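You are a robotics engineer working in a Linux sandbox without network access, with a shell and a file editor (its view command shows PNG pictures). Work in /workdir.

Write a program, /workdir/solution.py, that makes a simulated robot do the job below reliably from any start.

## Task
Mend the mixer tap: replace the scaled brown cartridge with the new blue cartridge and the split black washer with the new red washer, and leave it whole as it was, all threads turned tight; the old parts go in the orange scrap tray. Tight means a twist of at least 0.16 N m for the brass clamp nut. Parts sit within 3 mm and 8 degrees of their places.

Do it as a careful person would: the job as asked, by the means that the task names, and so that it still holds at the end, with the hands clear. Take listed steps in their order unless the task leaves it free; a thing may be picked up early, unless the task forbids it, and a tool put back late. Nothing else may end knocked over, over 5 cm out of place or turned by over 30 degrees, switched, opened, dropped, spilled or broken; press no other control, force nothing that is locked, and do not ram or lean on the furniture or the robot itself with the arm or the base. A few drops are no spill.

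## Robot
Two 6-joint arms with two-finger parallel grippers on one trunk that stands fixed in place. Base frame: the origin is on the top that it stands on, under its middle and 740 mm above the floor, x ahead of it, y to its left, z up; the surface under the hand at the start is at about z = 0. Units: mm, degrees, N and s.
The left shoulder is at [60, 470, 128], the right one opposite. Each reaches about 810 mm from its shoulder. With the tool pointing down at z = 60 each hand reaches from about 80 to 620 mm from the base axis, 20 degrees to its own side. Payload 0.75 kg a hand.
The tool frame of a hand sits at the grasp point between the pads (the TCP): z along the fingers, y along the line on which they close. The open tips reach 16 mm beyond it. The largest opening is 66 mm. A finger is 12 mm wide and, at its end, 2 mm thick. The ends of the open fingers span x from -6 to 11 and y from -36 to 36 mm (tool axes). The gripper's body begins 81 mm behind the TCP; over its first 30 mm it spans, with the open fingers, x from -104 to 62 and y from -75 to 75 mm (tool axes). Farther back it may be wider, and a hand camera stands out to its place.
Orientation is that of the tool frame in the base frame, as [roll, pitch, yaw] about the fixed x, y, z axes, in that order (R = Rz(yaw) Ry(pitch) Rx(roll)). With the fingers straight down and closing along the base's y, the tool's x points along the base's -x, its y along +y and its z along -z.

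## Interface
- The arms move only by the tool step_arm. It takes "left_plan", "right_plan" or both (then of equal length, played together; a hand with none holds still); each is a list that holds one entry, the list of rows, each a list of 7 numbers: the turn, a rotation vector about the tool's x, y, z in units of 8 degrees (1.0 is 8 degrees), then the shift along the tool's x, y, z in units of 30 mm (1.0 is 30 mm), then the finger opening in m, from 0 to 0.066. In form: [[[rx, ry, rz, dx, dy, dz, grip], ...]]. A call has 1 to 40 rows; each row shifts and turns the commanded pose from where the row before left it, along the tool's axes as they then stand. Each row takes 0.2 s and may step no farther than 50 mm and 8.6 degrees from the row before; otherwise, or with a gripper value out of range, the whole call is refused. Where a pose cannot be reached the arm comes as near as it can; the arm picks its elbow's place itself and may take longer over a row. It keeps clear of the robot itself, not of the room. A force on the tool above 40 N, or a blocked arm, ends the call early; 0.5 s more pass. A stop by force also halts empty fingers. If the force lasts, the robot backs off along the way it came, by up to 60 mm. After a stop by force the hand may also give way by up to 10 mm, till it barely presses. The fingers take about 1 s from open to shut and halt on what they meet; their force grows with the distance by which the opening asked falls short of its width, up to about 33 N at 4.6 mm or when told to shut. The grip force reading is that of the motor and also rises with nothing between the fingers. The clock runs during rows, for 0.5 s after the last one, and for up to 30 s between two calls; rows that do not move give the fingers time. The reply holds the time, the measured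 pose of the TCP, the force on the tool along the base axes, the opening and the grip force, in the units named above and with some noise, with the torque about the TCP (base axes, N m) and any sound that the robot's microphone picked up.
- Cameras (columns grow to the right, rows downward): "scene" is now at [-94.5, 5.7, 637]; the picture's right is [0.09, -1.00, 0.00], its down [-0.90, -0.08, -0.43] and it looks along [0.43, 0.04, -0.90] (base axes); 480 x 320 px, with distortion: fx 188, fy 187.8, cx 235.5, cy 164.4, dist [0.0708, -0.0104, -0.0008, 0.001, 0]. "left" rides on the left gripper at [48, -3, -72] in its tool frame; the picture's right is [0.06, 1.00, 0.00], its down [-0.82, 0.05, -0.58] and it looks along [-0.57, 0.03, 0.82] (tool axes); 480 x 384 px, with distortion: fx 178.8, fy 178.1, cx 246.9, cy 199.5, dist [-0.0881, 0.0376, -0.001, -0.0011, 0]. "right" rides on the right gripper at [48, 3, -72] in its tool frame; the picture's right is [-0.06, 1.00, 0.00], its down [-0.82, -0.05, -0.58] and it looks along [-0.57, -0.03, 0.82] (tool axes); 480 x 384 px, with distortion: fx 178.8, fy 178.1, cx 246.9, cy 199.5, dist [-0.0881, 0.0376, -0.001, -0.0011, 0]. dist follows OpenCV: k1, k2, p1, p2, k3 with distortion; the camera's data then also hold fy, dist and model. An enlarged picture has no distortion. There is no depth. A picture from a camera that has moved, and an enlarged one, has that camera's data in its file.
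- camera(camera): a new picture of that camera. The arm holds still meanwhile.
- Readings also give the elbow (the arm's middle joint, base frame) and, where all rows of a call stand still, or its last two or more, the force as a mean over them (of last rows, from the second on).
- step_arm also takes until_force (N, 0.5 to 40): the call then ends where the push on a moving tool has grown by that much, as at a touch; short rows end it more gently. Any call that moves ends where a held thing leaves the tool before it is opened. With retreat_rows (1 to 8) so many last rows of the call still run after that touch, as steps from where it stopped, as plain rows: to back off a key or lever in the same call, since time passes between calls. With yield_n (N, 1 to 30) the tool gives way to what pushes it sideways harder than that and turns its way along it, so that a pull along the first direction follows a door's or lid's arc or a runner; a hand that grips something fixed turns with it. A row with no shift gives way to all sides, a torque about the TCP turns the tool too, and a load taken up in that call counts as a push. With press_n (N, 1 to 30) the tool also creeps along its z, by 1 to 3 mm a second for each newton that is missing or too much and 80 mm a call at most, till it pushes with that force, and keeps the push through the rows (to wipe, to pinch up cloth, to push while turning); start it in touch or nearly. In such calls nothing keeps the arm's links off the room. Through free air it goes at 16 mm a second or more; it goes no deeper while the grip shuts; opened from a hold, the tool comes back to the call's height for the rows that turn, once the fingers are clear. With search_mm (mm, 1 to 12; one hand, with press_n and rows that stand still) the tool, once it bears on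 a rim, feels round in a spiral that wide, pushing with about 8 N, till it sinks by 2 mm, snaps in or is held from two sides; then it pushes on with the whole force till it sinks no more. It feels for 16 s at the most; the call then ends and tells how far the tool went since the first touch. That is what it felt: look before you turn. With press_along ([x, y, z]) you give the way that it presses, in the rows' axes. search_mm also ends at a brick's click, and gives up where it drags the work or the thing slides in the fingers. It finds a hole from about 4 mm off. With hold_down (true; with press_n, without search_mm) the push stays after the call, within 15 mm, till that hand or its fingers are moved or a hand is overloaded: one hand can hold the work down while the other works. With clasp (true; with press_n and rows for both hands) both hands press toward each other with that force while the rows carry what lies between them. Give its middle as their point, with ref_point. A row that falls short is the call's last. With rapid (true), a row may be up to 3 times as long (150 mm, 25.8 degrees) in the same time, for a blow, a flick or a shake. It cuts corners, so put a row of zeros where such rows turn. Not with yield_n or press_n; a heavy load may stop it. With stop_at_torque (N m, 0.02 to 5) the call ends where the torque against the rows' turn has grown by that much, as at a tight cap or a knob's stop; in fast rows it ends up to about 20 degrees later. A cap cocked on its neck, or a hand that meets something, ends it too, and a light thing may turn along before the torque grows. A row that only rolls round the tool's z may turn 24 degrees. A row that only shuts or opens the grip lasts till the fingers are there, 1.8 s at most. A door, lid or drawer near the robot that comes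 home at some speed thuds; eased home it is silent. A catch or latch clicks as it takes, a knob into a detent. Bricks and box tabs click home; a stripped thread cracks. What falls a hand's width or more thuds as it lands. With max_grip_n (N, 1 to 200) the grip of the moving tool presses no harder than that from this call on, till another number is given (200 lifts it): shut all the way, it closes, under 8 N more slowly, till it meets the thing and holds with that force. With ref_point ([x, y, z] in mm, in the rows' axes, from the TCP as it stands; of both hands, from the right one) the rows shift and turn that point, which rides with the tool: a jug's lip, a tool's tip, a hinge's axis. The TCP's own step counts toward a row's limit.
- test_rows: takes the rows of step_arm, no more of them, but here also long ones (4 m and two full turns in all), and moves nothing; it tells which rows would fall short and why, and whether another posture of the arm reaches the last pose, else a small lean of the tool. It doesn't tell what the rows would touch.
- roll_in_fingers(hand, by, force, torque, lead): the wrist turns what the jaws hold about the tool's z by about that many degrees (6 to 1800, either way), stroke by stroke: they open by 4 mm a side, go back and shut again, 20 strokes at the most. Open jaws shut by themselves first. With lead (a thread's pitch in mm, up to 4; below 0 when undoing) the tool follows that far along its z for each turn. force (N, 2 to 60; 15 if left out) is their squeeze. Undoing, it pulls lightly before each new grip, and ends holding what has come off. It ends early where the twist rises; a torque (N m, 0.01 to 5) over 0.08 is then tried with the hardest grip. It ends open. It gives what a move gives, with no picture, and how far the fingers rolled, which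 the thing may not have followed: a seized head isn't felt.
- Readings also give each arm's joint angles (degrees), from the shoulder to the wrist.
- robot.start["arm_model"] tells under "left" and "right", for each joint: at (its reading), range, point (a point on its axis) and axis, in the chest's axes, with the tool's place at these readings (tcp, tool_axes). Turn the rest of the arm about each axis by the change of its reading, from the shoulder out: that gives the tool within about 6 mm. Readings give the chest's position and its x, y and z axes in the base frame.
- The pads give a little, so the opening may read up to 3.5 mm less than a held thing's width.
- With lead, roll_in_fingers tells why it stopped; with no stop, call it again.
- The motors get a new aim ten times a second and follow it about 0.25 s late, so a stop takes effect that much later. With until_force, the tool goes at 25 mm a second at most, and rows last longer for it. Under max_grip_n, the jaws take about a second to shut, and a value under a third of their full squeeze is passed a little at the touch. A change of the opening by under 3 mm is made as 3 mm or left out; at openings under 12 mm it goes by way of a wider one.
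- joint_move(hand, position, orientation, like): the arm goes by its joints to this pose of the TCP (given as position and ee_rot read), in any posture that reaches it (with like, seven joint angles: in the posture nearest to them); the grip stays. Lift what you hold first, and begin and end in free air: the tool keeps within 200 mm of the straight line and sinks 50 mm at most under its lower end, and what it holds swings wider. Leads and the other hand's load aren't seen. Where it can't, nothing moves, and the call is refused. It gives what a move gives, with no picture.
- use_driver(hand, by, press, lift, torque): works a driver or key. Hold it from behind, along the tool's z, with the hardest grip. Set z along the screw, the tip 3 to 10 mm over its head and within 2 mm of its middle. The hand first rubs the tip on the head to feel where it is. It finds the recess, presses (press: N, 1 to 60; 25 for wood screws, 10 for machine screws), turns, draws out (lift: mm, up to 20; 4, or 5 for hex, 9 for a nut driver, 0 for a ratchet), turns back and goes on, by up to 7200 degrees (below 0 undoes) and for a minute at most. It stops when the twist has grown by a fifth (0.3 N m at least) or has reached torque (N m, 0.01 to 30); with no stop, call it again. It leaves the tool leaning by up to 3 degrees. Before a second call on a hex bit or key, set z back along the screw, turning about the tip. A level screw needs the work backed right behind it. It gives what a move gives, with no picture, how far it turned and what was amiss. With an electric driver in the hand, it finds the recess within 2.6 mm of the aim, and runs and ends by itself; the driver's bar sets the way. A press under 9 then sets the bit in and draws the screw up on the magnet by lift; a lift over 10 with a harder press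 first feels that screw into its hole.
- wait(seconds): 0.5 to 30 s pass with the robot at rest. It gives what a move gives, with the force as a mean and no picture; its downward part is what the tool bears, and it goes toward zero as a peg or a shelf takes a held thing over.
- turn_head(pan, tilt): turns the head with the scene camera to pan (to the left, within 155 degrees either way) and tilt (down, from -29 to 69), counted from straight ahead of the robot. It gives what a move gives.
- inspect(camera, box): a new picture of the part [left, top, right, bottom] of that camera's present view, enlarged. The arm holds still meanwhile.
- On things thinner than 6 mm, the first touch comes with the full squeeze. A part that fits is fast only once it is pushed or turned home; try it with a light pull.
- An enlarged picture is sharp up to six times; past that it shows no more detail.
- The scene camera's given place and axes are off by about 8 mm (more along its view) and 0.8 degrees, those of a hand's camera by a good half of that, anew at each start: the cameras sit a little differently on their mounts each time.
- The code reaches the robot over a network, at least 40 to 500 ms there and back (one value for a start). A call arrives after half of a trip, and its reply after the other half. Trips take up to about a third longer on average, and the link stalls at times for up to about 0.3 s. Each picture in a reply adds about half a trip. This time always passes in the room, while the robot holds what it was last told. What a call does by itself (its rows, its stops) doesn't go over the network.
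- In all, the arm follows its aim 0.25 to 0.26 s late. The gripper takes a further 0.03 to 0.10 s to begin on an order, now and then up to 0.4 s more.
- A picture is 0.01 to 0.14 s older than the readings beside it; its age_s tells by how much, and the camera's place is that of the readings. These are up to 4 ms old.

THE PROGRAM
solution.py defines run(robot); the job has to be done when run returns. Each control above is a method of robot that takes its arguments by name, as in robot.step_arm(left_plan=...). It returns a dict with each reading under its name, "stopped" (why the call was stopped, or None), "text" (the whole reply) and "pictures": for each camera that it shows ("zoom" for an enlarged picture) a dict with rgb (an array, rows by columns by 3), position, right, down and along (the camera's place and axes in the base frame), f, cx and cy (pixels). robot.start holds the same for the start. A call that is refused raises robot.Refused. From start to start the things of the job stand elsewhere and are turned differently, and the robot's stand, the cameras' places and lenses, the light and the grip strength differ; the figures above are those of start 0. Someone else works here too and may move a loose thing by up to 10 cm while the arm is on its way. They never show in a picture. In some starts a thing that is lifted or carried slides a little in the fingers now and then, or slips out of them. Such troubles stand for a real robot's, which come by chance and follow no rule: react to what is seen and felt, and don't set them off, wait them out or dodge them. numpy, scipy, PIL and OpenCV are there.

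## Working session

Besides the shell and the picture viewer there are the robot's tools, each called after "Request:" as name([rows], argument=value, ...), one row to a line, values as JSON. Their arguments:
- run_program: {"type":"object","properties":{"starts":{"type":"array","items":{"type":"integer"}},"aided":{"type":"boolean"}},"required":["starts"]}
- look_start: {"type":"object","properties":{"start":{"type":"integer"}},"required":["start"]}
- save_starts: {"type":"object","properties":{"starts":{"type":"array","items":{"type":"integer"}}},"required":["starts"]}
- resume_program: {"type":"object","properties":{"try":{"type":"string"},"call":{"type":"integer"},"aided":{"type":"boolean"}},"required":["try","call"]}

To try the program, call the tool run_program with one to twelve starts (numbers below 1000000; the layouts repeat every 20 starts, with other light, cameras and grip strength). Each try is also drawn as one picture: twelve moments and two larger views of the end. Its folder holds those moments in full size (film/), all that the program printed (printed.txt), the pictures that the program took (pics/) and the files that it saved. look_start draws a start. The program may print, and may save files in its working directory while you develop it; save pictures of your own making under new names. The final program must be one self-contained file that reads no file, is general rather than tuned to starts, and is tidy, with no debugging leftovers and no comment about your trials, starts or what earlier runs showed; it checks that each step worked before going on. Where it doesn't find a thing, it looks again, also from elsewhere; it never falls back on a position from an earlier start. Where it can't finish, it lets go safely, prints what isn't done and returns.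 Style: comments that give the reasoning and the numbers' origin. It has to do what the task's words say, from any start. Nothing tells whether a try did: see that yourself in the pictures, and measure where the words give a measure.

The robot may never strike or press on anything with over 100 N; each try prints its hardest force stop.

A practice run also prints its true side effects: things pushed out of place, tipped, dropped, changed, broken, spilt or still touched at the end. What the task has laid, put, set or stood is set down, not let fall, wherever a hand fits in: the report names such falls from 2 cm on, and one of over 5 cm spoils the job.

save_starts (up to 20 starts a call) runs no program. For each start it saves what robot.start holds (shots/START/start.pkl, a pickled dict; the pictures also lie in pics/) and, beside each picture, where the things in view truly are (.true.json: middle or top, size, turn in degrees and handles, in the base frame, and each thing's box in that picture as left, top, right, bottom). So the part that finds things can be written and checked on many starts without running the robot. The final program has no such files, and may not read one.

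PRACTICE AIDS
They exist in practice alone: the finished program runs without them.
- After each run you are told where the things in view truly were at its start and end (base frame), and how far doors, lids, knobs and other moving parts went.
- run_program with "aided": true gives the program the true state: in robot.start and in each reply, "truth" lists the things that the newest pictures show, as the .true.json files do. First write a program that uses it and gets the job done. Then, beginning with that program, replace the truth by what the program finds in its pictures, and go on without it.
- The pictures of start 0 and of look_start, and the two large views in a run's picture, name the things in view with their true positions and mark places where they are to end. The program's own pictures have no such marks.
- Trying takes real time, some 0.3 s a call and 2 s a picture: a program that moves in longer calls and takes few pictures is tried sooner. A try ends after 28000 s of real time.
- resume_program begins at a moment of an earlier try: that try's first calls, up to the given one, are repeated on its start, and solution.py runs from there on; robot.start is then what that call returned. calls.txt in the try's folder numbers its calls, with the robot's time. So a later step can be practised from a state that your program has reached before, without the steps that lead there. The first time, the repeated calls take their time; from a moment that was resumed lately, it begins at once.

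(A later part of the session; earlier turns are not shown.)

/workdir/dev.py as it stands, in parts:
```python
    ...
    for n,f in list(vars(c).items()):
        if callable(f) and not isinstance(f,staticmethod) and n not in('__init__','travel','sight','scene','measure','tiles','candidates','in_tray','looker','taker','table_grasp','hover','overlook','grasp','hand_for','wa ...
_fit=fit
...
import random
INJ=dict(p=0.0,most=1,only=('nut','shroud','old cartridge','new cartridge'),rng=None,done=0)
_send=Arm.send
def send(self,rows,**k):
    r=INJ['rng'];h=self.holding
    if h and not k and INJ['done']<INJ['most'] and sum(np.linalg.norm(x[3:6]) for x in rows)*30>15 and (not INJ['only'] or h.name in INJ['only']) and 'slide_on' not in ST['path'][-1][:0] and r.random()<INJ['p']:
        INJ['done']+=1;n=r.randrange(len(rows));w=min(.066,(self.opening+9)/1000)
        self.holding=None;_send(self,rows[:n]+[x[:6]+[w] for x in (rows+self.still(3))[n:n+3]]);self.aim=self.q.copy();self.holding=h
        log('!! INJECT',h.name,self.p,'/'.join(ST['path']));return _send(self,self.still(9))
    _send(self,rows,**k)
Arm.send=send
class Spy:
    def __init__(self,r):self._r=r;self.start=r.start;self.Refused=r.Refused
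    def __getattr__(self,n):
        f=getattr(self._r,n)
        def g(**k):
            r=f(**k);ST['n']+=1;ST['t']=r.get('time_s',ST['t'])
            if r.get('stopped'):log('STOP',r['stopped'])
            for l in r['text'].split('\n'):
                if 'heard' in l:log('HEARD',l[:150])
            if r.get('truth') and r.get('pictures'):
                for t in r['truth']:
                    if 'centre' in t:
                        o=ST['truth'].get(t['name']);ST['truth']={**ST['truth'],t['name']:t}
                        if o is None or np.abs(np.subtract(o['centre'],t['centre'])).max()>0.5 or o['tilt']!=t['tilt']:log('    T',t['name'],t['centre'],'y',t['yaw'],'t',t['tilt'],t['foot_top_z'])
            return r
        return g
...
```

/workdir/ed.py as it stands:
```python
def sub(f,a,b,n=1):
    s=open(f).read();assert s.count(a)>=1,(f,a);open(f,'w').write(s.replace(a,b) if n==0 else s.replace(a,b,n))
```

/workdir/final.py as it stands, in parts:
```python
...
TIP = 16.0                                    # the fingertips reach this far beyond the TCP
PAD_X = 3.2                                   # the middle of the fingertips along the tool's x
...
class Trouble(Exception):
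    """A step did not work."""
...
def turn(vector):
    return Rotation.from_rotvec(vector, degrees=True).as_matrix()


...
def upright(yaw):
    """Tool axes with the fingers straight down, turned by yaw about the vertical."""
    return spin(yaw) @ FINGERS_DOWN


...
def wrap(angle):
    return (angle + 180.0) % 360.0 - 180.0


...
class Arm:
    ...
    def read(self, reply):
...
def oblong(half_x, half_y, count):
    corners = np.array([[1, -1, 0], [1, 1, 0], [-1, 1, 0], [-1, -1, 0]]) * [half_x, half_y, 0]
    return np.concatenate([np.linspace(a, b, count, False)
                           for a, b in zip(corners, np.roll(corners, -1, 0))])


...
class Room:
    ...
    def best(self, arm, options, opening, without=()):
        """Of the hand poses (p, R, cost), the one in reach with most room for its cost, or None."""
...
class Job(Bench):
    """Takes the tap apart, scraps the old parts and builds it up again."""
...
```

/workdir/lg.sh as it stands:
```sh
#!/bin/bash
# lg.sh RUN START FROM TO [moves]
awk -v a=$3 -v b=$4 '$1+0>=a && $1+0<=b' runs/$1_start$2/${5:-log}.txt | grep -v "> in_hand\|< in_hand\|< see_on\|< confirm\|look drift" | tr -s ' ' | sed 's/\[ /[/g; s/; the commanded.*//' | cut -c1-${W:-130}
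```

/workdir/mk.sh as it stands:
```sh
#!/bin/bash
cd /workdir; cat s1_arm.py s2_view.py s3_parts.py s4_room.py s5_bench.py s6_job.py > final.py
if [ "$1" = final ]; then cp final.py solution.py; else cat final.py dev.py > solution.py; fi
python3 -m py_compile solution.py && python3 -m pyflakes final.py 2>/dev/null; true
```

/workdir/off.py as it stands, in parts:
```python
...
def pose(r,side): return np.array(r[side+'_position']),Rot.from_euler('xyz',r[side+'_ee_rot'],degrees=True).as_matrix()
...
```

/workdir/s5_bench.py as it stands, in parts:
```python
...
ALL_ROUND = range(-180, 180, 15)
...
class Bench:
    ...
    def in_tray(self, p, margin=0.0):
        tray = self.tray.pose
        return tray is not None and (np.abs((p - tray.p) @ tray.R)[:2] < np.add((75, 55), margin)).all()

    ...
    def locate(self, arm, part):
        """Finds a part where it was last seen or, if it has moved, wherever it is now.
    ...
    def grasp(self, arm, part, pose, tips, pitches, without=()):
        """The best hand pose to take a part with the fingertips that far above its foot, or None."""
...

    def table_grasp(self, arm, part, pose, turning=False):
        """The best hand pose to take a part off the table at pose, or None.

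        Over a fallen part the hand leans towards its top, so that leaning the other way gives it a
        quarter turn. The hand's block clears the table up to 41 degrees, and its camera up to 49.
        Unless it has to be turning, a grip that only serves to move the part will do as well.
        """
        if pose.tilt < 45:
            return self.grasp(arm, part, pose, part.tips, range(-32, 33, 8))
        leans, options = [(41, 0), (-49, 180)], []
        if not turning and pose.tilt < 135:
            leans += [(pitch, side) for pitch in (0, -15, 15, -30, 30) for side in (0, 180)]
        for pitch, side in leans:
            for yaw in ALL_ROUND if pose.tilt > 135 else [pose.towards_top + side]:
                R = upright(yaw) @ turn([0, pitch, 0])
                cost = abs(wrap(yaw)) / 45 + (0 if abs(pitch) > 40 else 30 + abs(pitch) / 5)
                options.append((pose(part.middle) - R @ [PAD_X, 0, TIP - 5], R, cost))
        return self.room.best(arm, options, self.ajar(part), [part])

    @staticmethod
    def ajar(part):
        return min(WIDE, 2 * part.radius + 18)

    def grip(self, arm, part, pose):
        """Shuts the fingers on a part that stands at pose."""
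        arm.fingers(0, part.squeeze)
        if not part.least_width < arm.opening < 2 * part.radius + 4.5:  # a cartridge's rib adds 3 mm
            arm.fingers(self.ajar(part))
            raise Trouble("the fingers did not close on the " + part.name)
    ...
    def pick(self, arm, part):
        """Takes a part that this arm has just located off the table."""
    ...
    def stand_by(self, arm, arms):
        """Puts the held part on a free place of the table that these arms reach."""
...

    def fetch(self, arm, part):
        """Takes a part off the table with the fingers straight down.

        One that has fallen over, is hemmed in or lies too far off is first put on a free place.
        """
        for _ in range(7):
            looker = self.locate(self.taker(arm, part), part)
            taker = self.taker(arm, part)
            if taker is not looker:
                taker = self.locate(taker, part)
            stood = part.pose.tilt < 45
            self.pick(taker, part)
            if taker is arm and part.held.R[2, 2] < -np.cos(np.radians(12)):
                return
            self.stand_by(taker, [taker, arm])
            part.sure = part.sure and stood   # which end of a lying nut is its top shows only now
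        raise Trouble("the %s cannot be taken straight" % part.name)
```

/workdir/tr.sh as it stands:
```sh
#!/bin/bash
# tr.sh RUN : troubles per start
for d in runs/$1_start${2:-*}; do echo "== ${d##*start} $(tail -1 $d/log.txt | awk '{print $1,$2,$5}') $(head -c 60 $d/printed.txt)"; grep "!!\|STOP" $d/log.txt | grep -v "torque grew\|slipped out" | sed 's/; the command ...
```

Request:
run_program(starts=[200,201,202,203,204,205,206,207,208,209,210,211], aided=false)

```text
start 200: the program ran to its end; ended at 723 s after 512 calls; force stops 0; side effects: none; picture: runs/046_start200/film.png
truly, at the start (base frame, mm): new blue cartridge middle [202.0, -143.0, 41.0], turned 46.0 degrees; new red washer middle [108.0, -177.0, 4.0], turned 168.0 degrees; chrome shroud middle [230.0, 0.0, 108.0], turned -90.0 degrees; mixer handle middle [199.0, 0.0, 145.0], turned -90.0 degrees; scrap tray top [151.0, 247.0, 4.0], turned -124.0 degrees; leaflet middle [530.0, -131.0, 133.0], turned -79.0 degrees; orange scrap tray middle [151.0, 247.0, 13.0], turned -124.0 degrees
truly, at the end (base frame, mm): new blue cartridge middle [229.0, 0.0, 107.0], turned -90.0 degrees; chrome shroud middle [230.0, 0.0, 108.0], turned -90.0 degrees; mixer handle middle [200.0, 0.0, 145.0], turned -91.0 degrees; scaled brown cartridge middle [134.0, 220.0, 45.0], turned -76.0 degrees; split black washer middle [168.0, 270.0, 8.0], turned -30.0 degrees; scrap tray top [152.0, 246.0, 4.0], turned -124.0 degrees; orange scrap tray middle [152.0, 246.0, 13.0], turned -124.0 degrees; leaflet middle [530.0, -131.0, 133.0], turned -79.0 degrees
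The tap is mended, and the old parts are in the tray.

start 201: the program ran to its end; ended at 705 s after 596 calls; force stops 0; side effects: none; picture: runs/046_start201/film.png
truly, at the start (base frame, mm): new blue cartridge middle [91.0, -143.0, 41.0], turned 93.0 degrees; new red washer middle [246.0, -264.0, 4.0], turned 54.0 degrees; chrome shroud middle [330.0, -100.0, 108.0], turned -90.0 degrees; mixer handle middle [299.0, -100.0, 145.0], turned -90.0 degrees; scrap tray top [215.0, 119.0, 4.0], turned -61.0 degrees; leaflet middle [545.0, -69.0, 133.0], turned -99.0 degrees
truly, at the end (base frame, mm): chrome shroud middle [330.0, -100.0, 108.0], turned -90.0 degrees; mixer handle middle [299.0, -100.0, 145.0], turned -90.0 degrees; scaled brown cartridge middle [225.0, 95.0, 45.0], turned -106.0 degrees; split black washer middle [197.0, 146.0, 8.0], turned -90.0 degrees; scrap tray top [215.0, 118.0, 4.0], turned -61.0 degrees; orange scrap tray middle [215.0, 118.0, 13.0], turned -61.0 degrees
The tap is mended, and the old parts are in the tray.

start 202: the program ran to its end; ended at 761 s after 681 calls; force stops 0; side effects: none; picture: runs/046_start202/film.png
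truly, at the start (base frame, mm): new blue cartridge middle [154.0, -116.0, 41.0], turned -81.0 degrees; new red washer middle [224.0, -211.0, 4.0], turned 60.0 degrees; chrome shroud middle [280.0, -50.0, 108.0], turned -90.0 degrees; mixer handle middle [249.0, -50.0, 145.0], turned -90.0 degrees; scrap tray top [185.0, 256.0, 4.0], turned -96.0 degrees; leaflet middle [491.0, 2.0, 133.0], turned -94.0 degrees; orange scrap tray middle [185.0, 256.0, 13.0], turned -96.0 degrees
truly, at the end (base frame, mm): new blue cartridge middle [278.0, -50.0, 107.0], turned -92.0 degrees; new red washer middle [280.0, -50.0, 120.0], turned 58.0 degrees; chrome shroud middle [280.0, -50.0, 108.0], turned -90.0 degrees; mixer handle middle [250.0, -49.0, 145.0], turned -92.0 degrees; scaled brown cartridge middle [179.0, 225.0, 45.0], turned -152.0 degrees; split black washer middle [182.0, 287.0, 8.0], turned -179.0 degrees; scrap tray top [185.0, 256.0, 4.0], turned -96.0 degrees; orange scrap tray middle [185.0, 256.0, 13.0], turned -96.0 degrees
The tap is mended, and the old parts are in the tray.

start 203: the program ran to its end; ended at 501 s after 447 calls; force stops 0; side effects: none; picture: runs/046_start203/film.png
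truly, at the start (base frame, mm): new blue cartridge middle [299.0, -272.0, 41.0], turned -156.0 degrees; new red washer middle [184.0, -147.0, 4.0], turned 82.0 degrees; chrome shroud middle [330.0, -50.0, 108.0], turned -90.0 degrees; mixer handle middle [299.0, -50.0, 145.0], turned -90.0 degrees; scrap tray top [185.0, 193.0, 4.0], turned -94.0 degrees; orange scrap tray middle [185.0, 193.0, 13.0], turned -94.0 degrees; leaflet middle [622.0, -69.0, 133.0], turned -78.0 degrees
truly, at the end (base frame, mm): new blue cartridge middle [387.0, -277.0, 16.0], turned -93.0 degrees; new red washer middle [184.0, -147.0, 4.0], turned 82.0 degrees; brass clamp nut middle [76.0, -155.0, 19.0], turned 177.0 degrees; chrome shroud middle [393.0, -211.0, 22.0], turned -90.0 degrees; mixer handle middle [162.0, -256.0, 11.0], turned -89.0 degrees; scaled brown cartridge middle [182.0, 164.0, 45.0], turned -43.0 degrees; split black washer middle [187.0, 226.0, 8.0], turned -165.0 degrees; scrap tray top [185.0, 193.0, 4.0], turned -94.0 degrees; orange scrap tray middle [185.0, 193.0, 13.0], turned -94.0 degrees
Could not fit the new cartridge, because there is no room to take the new cartridge.
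Not done: fit the new cartridge, fit the new washer, fit the nut, fit the shroud, fit the handle.

start 204: the program ran to its end; ended at 828 s after 605 calls; force stops 0; side effects: none; picture: runs/046_start204/film.png
truly, at the start (base frame, mm): new blue cartridge middle [245.0, -234.0, 41.0], turned 122.0 degrees; new red washer middle [323.0, -104.0, 4.0], turned -51.0 degrees; chrome shroud middle [330.0, 50.0, 108.0], turned -90.0 degrees; mixer handle middle [300.0, 50.0, 145.0], turned -90.0 degrees; scrap tray top [180.0, 213.0, 4.0], turned -63.0 degrees; orange scrap tray middle [180.0, 213.0, 13.0], turned -63.0 degrees; leaflet middle [577.0, 112.0, 133.0], turned -110.0 degrees
truly, at the end (base frame, mm): new blue cartridge middle [329.0, 50.0, 107.0], turned -90.0 degrees; new red washer middle [329.0, 51.0, 120.0], turned -52.0 degrees; chrome shroud middle [330.0, 50.0, 108.0], turned -90.0 degrees; mixer handle middle [300.0, 50.0, 145.0], turned -90.0 degrees; scaled brown cartridge middle [194.0, 186.0, 45.0], turned -122.0 degrees; split black washer middle [169.0, 238.0, 8.0], turned -150.0 degrees; scrap tray top [180.0, 213.0, 4.0], turned -63.0 degrees; orange scrap tray middle [180.0, 213.0, 13.0], turned -63.0 degrees
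The tap is mended, and the old parts are in the tray.

start 205: the program ran to its end; ended at 643 s after 497 calls; force stops 0; side effects: none; picture: runs/046_start205/film.png
truly, at the start (base frame, mm): new blue cartridge middle [101.0, -144.0, 41.0], turned 82.0 degrees; new red washer middle [373.0, -112.0, 4.0], turned -155.0 degrees; chrome shroud middle [330.0, 0.0, 108.0], turned -90.0 degrees; mixer handle middle [299.0, 0.0, 145.0], turned -90.0 degrees; scrap tray top [176.0, 138.0, 4.0], turned -69.0 degrees; orange scrap tray middle [176.0, 138.0, 13.0], turned -69.0 degrees; leaflet middle [529.0, 85.0, 133.0], turned -89.0 degrees
truly, at the end (base frame, mm): new red washer middle [329.0, 0.0, 120.0], turned -65.0 degrees; chrome shroud middle [330.0, 0.0, 108.0], turned -89.0 degrees; mixer handle middle [299.0, 0.0, 145.0], turned -90.0 degrees; scaled brown cartridge middle [187.0, 109.0, 45.0], turned -121.0 degrees; split black washer middle [167.0, 165.0, 8.0], turned -165.0 degrees; scrap tray top [177.0, 137.0, 4.0], turned -69.0 degrees; orange scrap tray middle [177.0, 137.0, 13.0], turned -69.0 degrees
The tap is mended, and the old parts are in the tray.

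start 206: the program ran to its end; ended at 720 s after 516 calls; force stops 0; side effects: none; picture: runs/046_start206/film.png
truly, at the start (base frame, mm): new blue cartridge middle [141.0, -213.0, 41.0], turned 115.0 degrees; new red washer middle [216.0, -268.0, 4.0], turned -72.0 degrees; chrome shroud middle [180.0, -50.0, 108.0], turned -90.0 degrees; mixer handle middle [149.0, -50.0, 145.0], turned -90.0 degrees; scrap tray top [147.0, 260.0, 4.0], turned -95.0 degrees; leaflet middle [459.0, -134.0, 133.0], turned -72.0 degrees; orange scrap tray middle [147.0, 260.0, 13.0], turned -95.0 degrees
truly, at the end (base frame, mm): chrome shroud middle [180.0, -50.0, 108.0], turned -90.0 degrees; mixer handle middle [149.0, -50.0, 145.0], turned -90.0 degrees; scaled brown cartridge middle [134.0, 229.0, 45.0], turned -31.0 degrees; split black washer middle [141.0, 290.0, 8.0], turned -178.0 degrees; scrap tray top [139.0, 260.0, 4.0], turned -94.0 degrees; orange scrap tray middle [139.0, 260.0, 13.0], turned -94.0 degrees; leaflet middle [459.0, -134.0, 133.0], turned -72.0 degrees
The tap is mended, and the old parts are in the tray.

start 207: the program ran to its end; ended at 640 s after 543 calls; force stops 0; side effects: none; picture: runs/046_start207/film.png
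truly, at the start (base frame, mm): new blue cartridge middle [237.0, 75.0, 41.0], turned 101.0 degrees; new red washer middle [76.0, -253.0, 4.0], turned 8.0 degrees; chrome shroud middle [180.0, -50.0, 108.0], turned -90.0 degrees; mixer handle middle [149.0, -50.0, 145.0], turned -90.0 degrees; scrap tray top [193.0, 217.0, 4.0], turned -125.0 degrees; leaflet middle [412.0, -37.0, 133.0], turned -94.0 degrees; orange scrap tray middle [193.0, 217.0, 13.0], turned -125.0 degrees
truly, at the end (base frame, mm): new blue cartridge middle [178.0, -50.0, 107.0], turned -89.0 degrees; chrome shroud middle [180.0, -50.0, 108.0], turned -90.0 degrees; mixer handle middle [149.0, -50.0, 145.0], turned -89.0 degrees; scaled brown cartridge middle [177.0, 191.0, 45.0], turned -75.0 degrees; split black washer middle [214.0, 241.0, 8.0], turned -30.0 degrees; scrap tray top [197.0, 215.0, 4.0], turned -126.0 degrees; orange scrap tray middle [197.0, 215.0, 13.0], turned -126.0 degrees; leaflet middle [412.0, -37.0, 133.0], turned -94.0 degrees
The tap is mended, and the old parts are in the tray.

start 208: the program ran to its end; ended at 680 s after 592 calls; force stops 0; side effects: none; picture: runs/046_start208/film.png
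truly, at the start (base frame, mm): new blue cartridge middle [416.0, -177.0, 41.0], turned 123.0 degrees; new red washer middle [278.0, -239.0, 4.0], turned -155.0 degrees; chrome shroud middle [330.0, -100.0, 108.0], turned -90.0 degrees; mixer handle middle [299.0, -100.0, 145.0], turned -90.0 degrees; scrap tray top [287.0, 160.0, 4.0], turned -74.0 degrees; orange scrap tray middle [287.0, 160.0, 13.0], turned -74.0 degrees; leaflet middle [670.0, -227.0, 133.0], turned -92.0 degrees
truly, at the end (base frame, mm): new red washer middle [329.0, -101.0, 120.0], turned -144.0 degrees; chrome shroud middle [330.0, -100.0, 108.0], turned -90.0 degrees; mixer handle middle [299.0, -100.0, 145.0], turned -90.0 degrees; scaled brown cartridge middle [293.0, 132.0, 45.0], turned -132.0 degrees; split black washer middle [281.0, 189.0, 8.0], turned -164.0 degrees; scrap tray top [287.0, 160.0, 4.0], turned -74.0 degrees; orange scrap tray middle [287.0, 160.0, 13.0], turned -74.0 degrees
The tap is mended, and the old parts are in the tray.

start 209: the program ran to its end; ended at 788 s after 549 calls; force stops 0; side effects: none; picture: runs/046_start209/film.png
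truly, at the start (base frame, mm): new blue cartridge middle [157.0, -159.0, 41.0], turned -97.0 degrees; new red washer middle [301.0, -284.0, 4.0], turned -8.0 degrees; chrome shroud middle [330.0, -50.0, 108.0], turned -90.0 degrees; mixer handle middle [299.0, -50.0, 145.0], turned -90.0 degrees; scrap tray top [260.0, 108.0, 4.0], turned -127.0 degrees; orange scrap tray middle [260.0, 108.0, 13.0], turned -127.0 degrees; leaflet middle [561.0, -25.0, 133.0], turned -75.0 degrees
truly, at the end (base frame, mm): new blue cartridge middle [328.0, -50.0, 107.0], turned -90.0 degrees; new red washer middle [329.0, -50.0, 120.0], turned -8.0 degrees; chrome shroud middle [330.0, -50.0, 108.0], turned -90.0 degrees; mixer handle middle [299.0, -50.0, 145.0], turned -91.0 degrees; scaled brown cartridge middle [241.0, 82.0, 45.0], turned -59.0 degrees; split black washer middle [278.0, 133.0, 8.0], turned 150.0 degrees; scrap tray top [260.0, 108.0, 4.0], turned -127.0 degrees; orange scrap tray middle [260.0, 108.0, 13.0], turned -127.0 degrees
The tap is mended, and the old parts are in the tray.

start 210: the program ran to its end; ended at 631 s after 552 calls; force stops 0; side effects: none; picture: runs/046_start210/film.png
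truly, at the start (base frame, mm): new blue cartridge middle [143.0, -43.0, 41.0], turned -92.0 degrees; new red washer middle [375.0, -165.0, 4.0], turned 98.0 degrees; chrome shroud middle [330.0, 0.0, 108.0], turned -90.0 degrees; mixer handle middle [299.0, 0.0, 145.0], turned -90.0 degrees; scrap tray top [194.0, 145.0, 4.0], turned -112.0 degrees; orange scrap tray middle [194.0, 145.0, 13.0], turned -112.0 degrees; leaflet middle [600.0, -8.0, 133.0], turned -74.0 degrees
truly, at the end (base frame, mm): new blue cartridge middle [329.0, 0.0, 107.0], turned -89.0 degrees; new red washer middle [330.0, 0.0, 120.0], turned 46.0 degrees; chrome shroud middle [330.0, 0.0, 108.0], turned -91.0 degrees; mixer handle middle [300.0, 0.0, 145.0], turned -90.0 degrees; scaled brown cartridge middle [176.0, 120.0, 45.0], turned -62.0 degrees; split black washer middle [198.0, 179.0, 8.0], turned -29.0 degrees; scrap tray top [187.0, 149.0, 4.0], turned -110.0 degrees; orange scrap tray middle [187.0, 149.0, 13.0], turned -110.0 degrees
The tap is mended, and the old parts are in the tray.

start 211: the program ran to its end; ended at 753 s after 600 calls; force stops 0; side effects: none; picture: runs/046_start211/film.png
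truly, at the start (base frame, mm): new blue cartridge middle [377.0, -132.0, 41.0], turned 72.0 degrees; new red washer middle [252.0, -215.0, 4.0], turned 10.0 degrees; chrome shroud middle [280.0, -50.0, 108.0], turned -90.0 degrees; mixer handle middle [249.0, -50.0, 145.0], turned -90.0 degrees; scrap tray top [386.0, 223.0, 4.0], turned -89.0 degrees; orange scrap tray middle [386.0, 223.0, 13.0], turned -89.0 degrees; leaflet middle [568.0, 68.0, 133.0], turned -86.0 degrees
truly, at the end (base frame, mm): new blue cartridge middle [278.0, -50.0, 107.0], turned -92.0 degrees; new red washer middle [279.0, -51.0, 120.0], turned 7.0 degrees; chrome shroud middle [280.0, -50.0, 108.0], turned -91.0 degrees; mixer handle middle [250.0, -49.0, 145.0], turned -92.0 degrees; scaled brown cartridge middle [379.0, 192.0, 45.0], turned -28.0 degrees; split black washer middle [379.0, 255.0, 8.0], turned -60.0 degrees; scrap tray top [377.0, 223.0, 4.0], turned -89.0 degrees; orange scrap tray middle [377.0, 223.0, 13.0], turned -89.0 degrees
The tap is mended, and the old parts are in the tray.
```

```bash
cd /workdir; ./tr.sh 046; N=$(grep -m1 "> fit_cartridge" runs/046_start203/log.txt | awk '{print $1}'); ./lg.sh 046 203 $N $((N+75)) | grep -v "fit#.*m0.[0-3]" | head -70
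```

```text
== 200 512 723 607 The tap is mended, and the old parts are in the tray.
== 201 596 705 620 The tap is mended, and the old parts are in the tray.
541 STOP the held thing left the tool
== 202 681 761 662 The tap is mended, and the old parts are in the tray.
== 203 447 501 400 Could not fit the new cartridge, because there is no room to
335 STOP the held thing left the tool
367 !! pick there is no room to take the new cartridge
394 !! pick there is no room to take the new cartridge
418 !! pick there is no room to take the new cartridge
444 !! pick there is no room to take the new cartridge
== 204 605 828 702 The tap is mended, and the old parts are in the tray.
== 205 497 643 539 The tap is mended, and the old parts are in the tray.
== 206 516 719 616 The tap is mended, and the old parts are in the tray.
== 207 543 640 563 The tap is mended, and the old parts are in the tray.
== 208 592 680 588 The tap is mended, and the old parts are in the tray.
396 STOP the held thing left the tool
== 209 549 788 658 The tap is mended, and the old parts are in the tray.
== 210 552 631 557 The tap is mended, and the old parts are in the tray.
279 !! pick the new washer has gone from under the hand
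== 211 600 753 648 The tap is mended, and the old parts are in the tray.
183 !! pick the old washer has gone from under the hand
 310 388 fit#47 s0.93 P[187.4 198.9 2.5] y86 t0.1 m0.87 d [0.1 -0.2 0.1] rot [0.0 0.1 0.0]
 310 388 < locate l
 310 388 > fit_cartridge new cartridge
 310 388 > park new cartridge
 310 388 > take_off r new cartridge
 310 388 < take_off False
 310 388 > see_on_tap r 0 98
 316 396 fit#48 s1.00 P[326.5 -45.8 2.3] y-180 t0.0 m1.00 d [-0.2 -0.3 0.4] rot [-0.0 0.0 0.0]
 316 396 > fetch r new cartridge
 316 396 > locate r new cartridge
 316 396 > confirm r new cartridge P[291.5 -262.9 0.0] y-180 t0.0 m846.68
 319 400 fit#49 s0.87 P[296.5 -269.1 1.0] y-180 t0.2 m0.72 d [5.0 -6.2 1.0] rot [-0.2 -0.1 0.0]
 319 400 fit#50 s0.99 P[296.3 -268.8 1.1] y-156 t0.0 m1.00 d [0.2 0.2 0.1] rot [-0.0 0.0 0.2]
 319 400 > front_of_cartridge P[296.4 -269.0 1.0] y-156 t0.0 m0.72
 321 401 fit#51 s0.81 P[296.0 -268.6 1.0] y-156 t0.4 m0.86 d [-0.4 0.4 -0.0] rot [-0.3 -0.1 -0.0]
 321 401 fit#52 s0.98 P[295.7 -268.1 1.1] y-156 t0.0 m1.00 d [0.1 -0.1 0.1] rot [0.0 0.0 0.1]
 321 401 search#53 P[296.3 -268.4 1.0] y114 t0.0 m0.74
 321 401 < front_of_cartridge P[296.4 -269.0 1.0] y114 t0.0 m0.00
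 321 401 < locate r
 321 401 > pick r new cartridge
 325 406 fit#54 s0.82 P[296.9 -269.5 0.4] y114 t0.3 m0.93 d [0.5 -0.5 -0.5] rot [-0.1 0.2 -0.2]
 330 410 fit#55 s0.75 P[297.3 -269.7 0.3] y114 t0.4 m0.92 d [0.1 -0.4 -0.1] rot [-0.1 0.3 -0.0]
 331 412 shut r 28.8 at [297.6 -272.8 36.0] yaw -66
 332 412 fit#56 s0.93 P[296.3 -270.7 0.6] y114 t0.4 m0.75 d [0.2 -1.0 0.2] rot [-0.2 0.3 -0.2]
 333 413 > slide_on new cartridge P[326.5 -45.7 68.0] y-180 t0.0 m0.00 34 ((30 2) (25 5) (19 6))
 334 413 fit#57 s0.75 P[295.0 -272.5 29.9] y114 t0.9 m0.75 d [-0.1 -0.6 0.2] rot [-0.4 -0.0 -0.1]
 335 416 STOP stopped in row 5 (right hand): the held thing left the tool
 335 416 HEARD heard: thud
 336 418 !! slide_on Trouble the new cartridge slipped out of the fingers
 336 418 !! fit_cartridge Trouble the new cartridge slipped out of the fingers
 336 418 > free_hands
 338 420 > fit_cartridge new cartridge
 338 420 > park new cartridge
 338 420 > take_off r new cartridge
 338 420 < take_off False
 338 420 > locate r new cartridge
 339 422 > confirm r new cartridge P[295.3 -275.3 0.0] y0 t0.0 m0.00
 345 427 > confirm r new cartridge P[355.4 -273.9 0.0] y-180 t0.0 m1287.36
 347 429 fit#73 s0.87 P[344.3 -272.3 14.4] y-3 t89.9 m0.75 d [0.3 1.7 -0.6] rot [-0.0 -0.1 -3.0]
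 347 429 fit#79 s0.56 P[394.6 -275.0 13.4] y177 t90.0 m0.49 d [-0.8 -3.0 -1.6] rot [-0.0 0.0 -3.1]
 349 429 fit#86 s0.87 P[344.6 -272.2 13.5] y-3 t89.8 m0.77 d [0.2 0.1 -0.9] rot [-0.0 -0.2 -0.0]
 349 429 fit#87 s0.77 P[344.6 -272.2 13.5] y-3 t89.7 m0.78 d [-0.0 0.0 -0.1] rot [-0.0 -0.1 -0.0]
 351 431 fit#88 s0.89 P[344.4 -272.0 13.3] y-3 t89.5 m0.79 d [-0.1 0.2 -0.1] rot [-0.0 -0.1 -0.0]
 353 431 fit#89 s0.88 P[344.5 -271.9 12.9] y-3 t89.4 m0.79 d [0.0 0.1 -0.4] rot [-0.0 -0.1 -0.0]
 353 431 < locate r
 353 431 > see_on_tap r 0 98
 358 437 fit#90 s0.98 P[326.5 -45.6 2.8] y-180 t0.1 m1.00 d [-0.2 -0.1 0.8] rot [-0.1 0.0 0.0]
 358 437 > fetch r new cartridge
 358 437 > locate r new cartridge
 358 437 > confirm r new cartridge P[344.5 -271.9 12.9] y-3 t89.4 m0.79
 361 440 fit#91 s0.93 P[344.6 -272.4 15.0] y-3 t90.0 m0.78 d [0.1 -0.5 0.0] rot [0.0 -0.0 -0.1]
 363 440 fit#93 s0.88 P[344.6 -272.4 14.5] y-3 t90.0 m0.76 d [0.1 0.0 -0.5] rot [-0.0 0.0 0.1]
 363 440 fit#94 s0.76 P[344.6 -272.4 14.5] y-3 t90.0 m0.76 d [0.0 -0.0 0.0] rot [-0.0 0.0 -0.0]
 365 442 fit#95 s0.89 P[344.3 -272.1 13.4] y-3 t89.8 m0.83 d [-0.4 0.2 -1.1] rot [-0.0 -0.1 0.0]
 367 442 fit#96 s0.90 P[344.4 -272.0 12.9] y-3 t89.7 m0.81 d [0.2 0.1 -0.5] rot [-0.0 -0.2 0.0]
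 367 442 < locate r
 367 442 > pick r new cartridge
 367 442 !! pick Trouble there is no room to take the new cartridge
 367 442 !! fetch Trouble there is no room to take the new cartridge
 367 442 !! fit_cartridge Trouble there is no room to take the new cartridge
 367 442 > free_hands
 369 445 > fit_cartridge new cartridge
 369 445 > park new cartridge
 369 445 > take_off r new cartridge
 369 445 < take_off False
 369 445 > locate r new cartridge
 369 445 > confirm r new cartridge P[344.4 -272.0 12.9] y-3 t89.7 m0.81
 371 446 fit#97 s0.94 P[344.4 -272.8 14.9] y-3 t90.0 m0.77 d [-0.1 -0.8 -0.1] rot [0.0 -0.0 -0.0]
 373 446 fit#99 s0.88 P[344.4 -272.7 14.1] y-3 t89.8 m0.78 d [0.1 0.1 -0.8] rot [-0.0 -0.2 0.0]
 373 446 fit#100 s0.78 P[344.4 -272.7 14.2] y-3 t89.7 m0.77 d [-0.0 0.0 0.1] rot [-0.0 -0.1 -0.0]
```

```bash
cd /workdir && python3 - <<'E'
from ed import sub
f='s5_bench.py'
s=open(f).read();a=s.index('    def table_grasp(');b=s.index('    @staticmethod\n    def ajar')
s=s[:a]+'''    def table_grasp(self, arm, part, pose, turning=False, without=()):
        """The best hand pose to take a part off the table at pose, or None.

        Over a fallen part the hand leans towards its top, so that leaning the other way gives it a
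        quarter turn. The hand's block clears the table up to 41 degrees, and its camera up to 49.
        Unless it has to be turning, a grip that only serves to move the part will do as well.
        """
        if pose.tilt < 45:
            return self.grasp(arm, part, pose, part.tips, range(-32, 33, 8), without)
        leans, ways, options = [(41, 0), (-49, 180)], [(yaw, 0) for yaw in ALL_ROUND], []
        if pose.tilt < 135:                   # rolled round its axis, the hand avoids what stands beside it
            ways = [(pose.towards_top, roll) for roll in (0, -10, 10, -20, 20)]
            leans += [(pitch, side) for pitch in (0, -15, 15, -30, 30) for side in (0, 180) if not turning]
        tips = oblong(5, self.ajar(part) / 2 + 2, 1) + [PAD_X, 0, TIP]
        for pitch, side in leans:
            for yaw, roll in ways:
                R = turn(pose.R[:, 2] * roll) @ upright(yaw + side) @ turn([0, pitch, 0])
                p = pose(part.middle) - R @ [PAD_X, 0, TIP - 5]
                p[2] = max(p[2], 3 - (tips @ R[2]).min())         # the fingertips stay off the table
                cost = abs(wrap(yaw + side)) / 45 + abs(roll) / 2 + (0 if abs(pitch) > 40 else 30 + abs(pitch) / 5)
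                options.append((p, R, cost))
        return self.room.best(arm, options, self.ajar(part), [part, *without])

'''+s[b:]
a=s.index('    def fetch(')
s=s[:a]+'''    def find(self, arm, part):
        """Locates a part with the arm that is best placed to take it, and gives that arm."""
        looker = self.locate(self.taker(arm, part), part)
        taker = self.taker(arm, part)
        return looker if taker is looker else self.locate(taker, part)

    def make_room(self, arm, part):
        """Moves the nearest loose part away from one that is hemmed in."""
        def distance(other):
            return np.linalg.norm(other.pose(other.cloud) - part.pose(part.middle), axis=1).min()

        loose = [other for other in self.room.things
                 if other not in (part, self.tray) and other.pose and not self.in_tray(other.pose.p)]
        if not any(self.table_grasp(one, part, part.pose, without=loose) for one in self.arms):
            raise Trouble("there is no room to take the " + part.name)
        other = min(loose, key=distance)
        taker = self.find(arm, other)
        self.pick(taker, other)
        self.stand_by(taker, [taker, self.main])

    def fetch(self, arm, part):
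        """Takes a part off the table with the fingers straight down.

        One that has fallen over, stands in a narrow place or too far off is first put on a free place.
        """
        for _ in range(8):
            taker = self.find(arm, part)
            if not any(self.table_grasp(one, part, part.pose) for one in self.arms):
                self.make_room(arm, part)
                continue
            stood = part.pose.tilt < 45
            self.pick(taker, part)
            if taker is arm and part.held.R[2, 2] < -np.cos(np.radians(12)):
                return
            self.stand_by(taker, [taker, arm])
            part.sure = part.sure and stood   # which end of a lying nut is its top shows only now
        raise Trouble("the %s cannot be taken straight" % part.name)
'''
open(f,'w').write(s)
sub('dev.py',"INJ=dict(p=0.0,most=1,only=('nut','shroud','old cartridge','new cartridge')","INJ=dict(p=0.5,most=1,only=('new cartridge',)")
sub('dev.py',"and 'slide_on' not in ST['path'][-1][:0]","and np.hypot(*(self.p-ST['job'].tap[self].p)[:2])>60 and int(ST['job'].robot.start['pictures']['scene']['rgb'].sum())!=ST.get('skip')")
sub('dev.py',"n=r.randrange(len(rows));w=min(.066,(self.opening+9)/1000)","n=r.randrange(len(rows));w=min(.066,(self.opening+6)/1000)")
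sub('dev.py',"class Spy:","_init=Job.__init__\ndef init(self,r):ST['job']=self;_init(self,r)\nJob.__init__=init\nclass Spy:")
sub('dev.py',"'leads','plausible'","'leads','plausible','find'")
E
python3 - <<'E'
import re
from ed import sub
sub('dev.py'," and int(ST['job'].robot.start['pictures']['scene']['rgb'].sum())!=ST.get('skip')","")
sub('dev.py',"INJ=dict(p=0.5","INJ=dict(p=0.0")
E
./mk.sh
```

```text
(no output)
```

Request:
run_program(starts=[203], aided=true)

```text
start 203: the program ran to its end; ended at 702 s after 587 calls; force stops 0; side effects: none; picture: runs/047_start203/film.png
truly, at the start (base frame, mm): new blue cartridge middle [299.0, -272.0, 41.0], turned -156.0 degrees; new red washer middle [184.0, -147.0, 4.0], turned 82.0 degrees; chrome shroud middle [330.0, -50.0, 108.0], turned -90.0 degrees; mixer handle middle [299.0, -50.0, 145.0], turned -90.0 degrees; scrap tray top [185.0, 193.0, 4.0], turned -94.0 degrees; orange scrap tray middle [185.0, 193.0, 13.0], turned -94.0 degrees; leaflet middle [622.0, -69.0, 133.0], turned -78.0 degrees
truly, at the end (base frame, mm): new blue cartridge middle [329.0, -50.0, 107.0], turned -89.0 degrees; new red washer middle [330.0, -50.0, 120.0], turned 82.0 degrees; chrome shroud middle [330.0, -50.0, 108.0], turned -90.0 degrees; mixer handle middle [299.0, -50.0, 145.0], turned -90.0 degrees; scaled brown cartridge middle [177.0, 168.0, 45.0], turned -21.0 degrees; split black washer middle [180.0, 229.0, 8.0], turned -11.0 degrees; scrap tray top [178.0, 199.0, 4.0], turned -90.0 degrees; orange scrap tray middle [178.0, 199.0, 13.0], turned -90.0 degrees
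The tap is mended, and the old parts are in the tray.
```

```bash
cd /workdir; ./tr.sh 047; grep " T new blue\| T chrome\|make_room\|> pick\|> put" runs/047_start203/log.txt | tr -s ' ' | cut -c1-110 | tail -42
```

```text
== 203 587 702 612 The tap is mended, and the old parts are in the tray.
 4 6 T new blue cartridge [299.0, -272.0, 41.0] y -156.0 t 0 [0.0, 82.0]
 4 6 T chrome shroud [330.0, -50.0, 108.0] y -90.0 t 0 [86.0, 131.0]
 52 61 > put r P[ 190.0 -250.0 0.0] y-180 t0.0 m0.00
 80 95 > put r P[ 390.0 -210.0 0.0] y-180 t0.0 m0.00
 81 95 T chrome shroud [330.0, -49.0, 190.0] y -90.0 t 1 [167.0, 213.0]
 83 97 T chrome shroud [393.0, -215.0, 198.0] y -90.0 t 1 [175.0, 221.0]
 99 116 T chrome shroud [391.0, -211.0, 22.0] y -90.0 t 0 [0.0, 45.0]
 140 191 > put r P[ 70.0 -150.0 0.0] y-180 t0.0 m0.00
 167 223 > put r P[180.0 40.0 0.0] y-180 t0.0 m0.00
 184 246 > pick l old washer
 199 262 > put l P[189.3 227.7 6.3] y0 t0.0 m0.00
 235 306 > put r P[180.0 40.0 0.0] y-180 t0.0 m0.00
 253 329 > pick l old cartridge
 267 343 > put l P[180.3 173.9 6.4] y0 t0.0 m0.00
 296 376 > pick r new cartridge
 309 389 T new blue cartridge [299.0, -271.0, 41.0] y -156.0 t 0 [0.0, 82.0]
 311 390 T new blue cartridge [299.0, -272.0, 73.0] y -156.0 t 0 [32.0, 114.0]
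 316 396 T new blue cartridge [325.0, -48.0, 153.0] y -89.0 t 0 [112.0, 194.0]
 337 417 T new blue cartridge [328.0, -51.0, 126.0] y -90.0 t 1 [85.0, 168.0]
 355 437 T new blue cartridge [328.0, -50.0, 107.0] y -89.0 t 0 [66.0, 148.0]
 358 440 > pick r new washer
 401 483 T new blue cartridge [329.0, -50.0, 107.0] y -89.0 t 0 [66.0, 148.0]
 404 487 > pick r nut
 475 587 > pick r shroud
 484 595 T chrome shroud [391.0, -210.0, 22.0] y -90.0 t 0 [0.0, 45.0]
 486 596 T chrome shroud [389.0, -212.0, 51.0] y -90.0 t 1 [28.0, 74.0]
 492 602 T chrome shroud [328.0, -50.0, 183.0] y -90.0 t 0 [161.0, 206.0]
 512 621 T chrome shroud [329.0, -51.0, 149.0] y -90.0 t 0 [127.0, 171.0]
 514 623 T chrome shroud [328.0, -52.0, 180.0] y -90.0 t 0 [158.0, 203.0]
 529 640 T chrome shroud [329.0, -50.0, 113.0] y -90.0 t 0 [90.0, 135.0]
 536 649 T chrome shroud [330.0, -50.0, 108.0] y -90.0 t 0 [86.0, 131.0]
 543 655 > pick r handle
```

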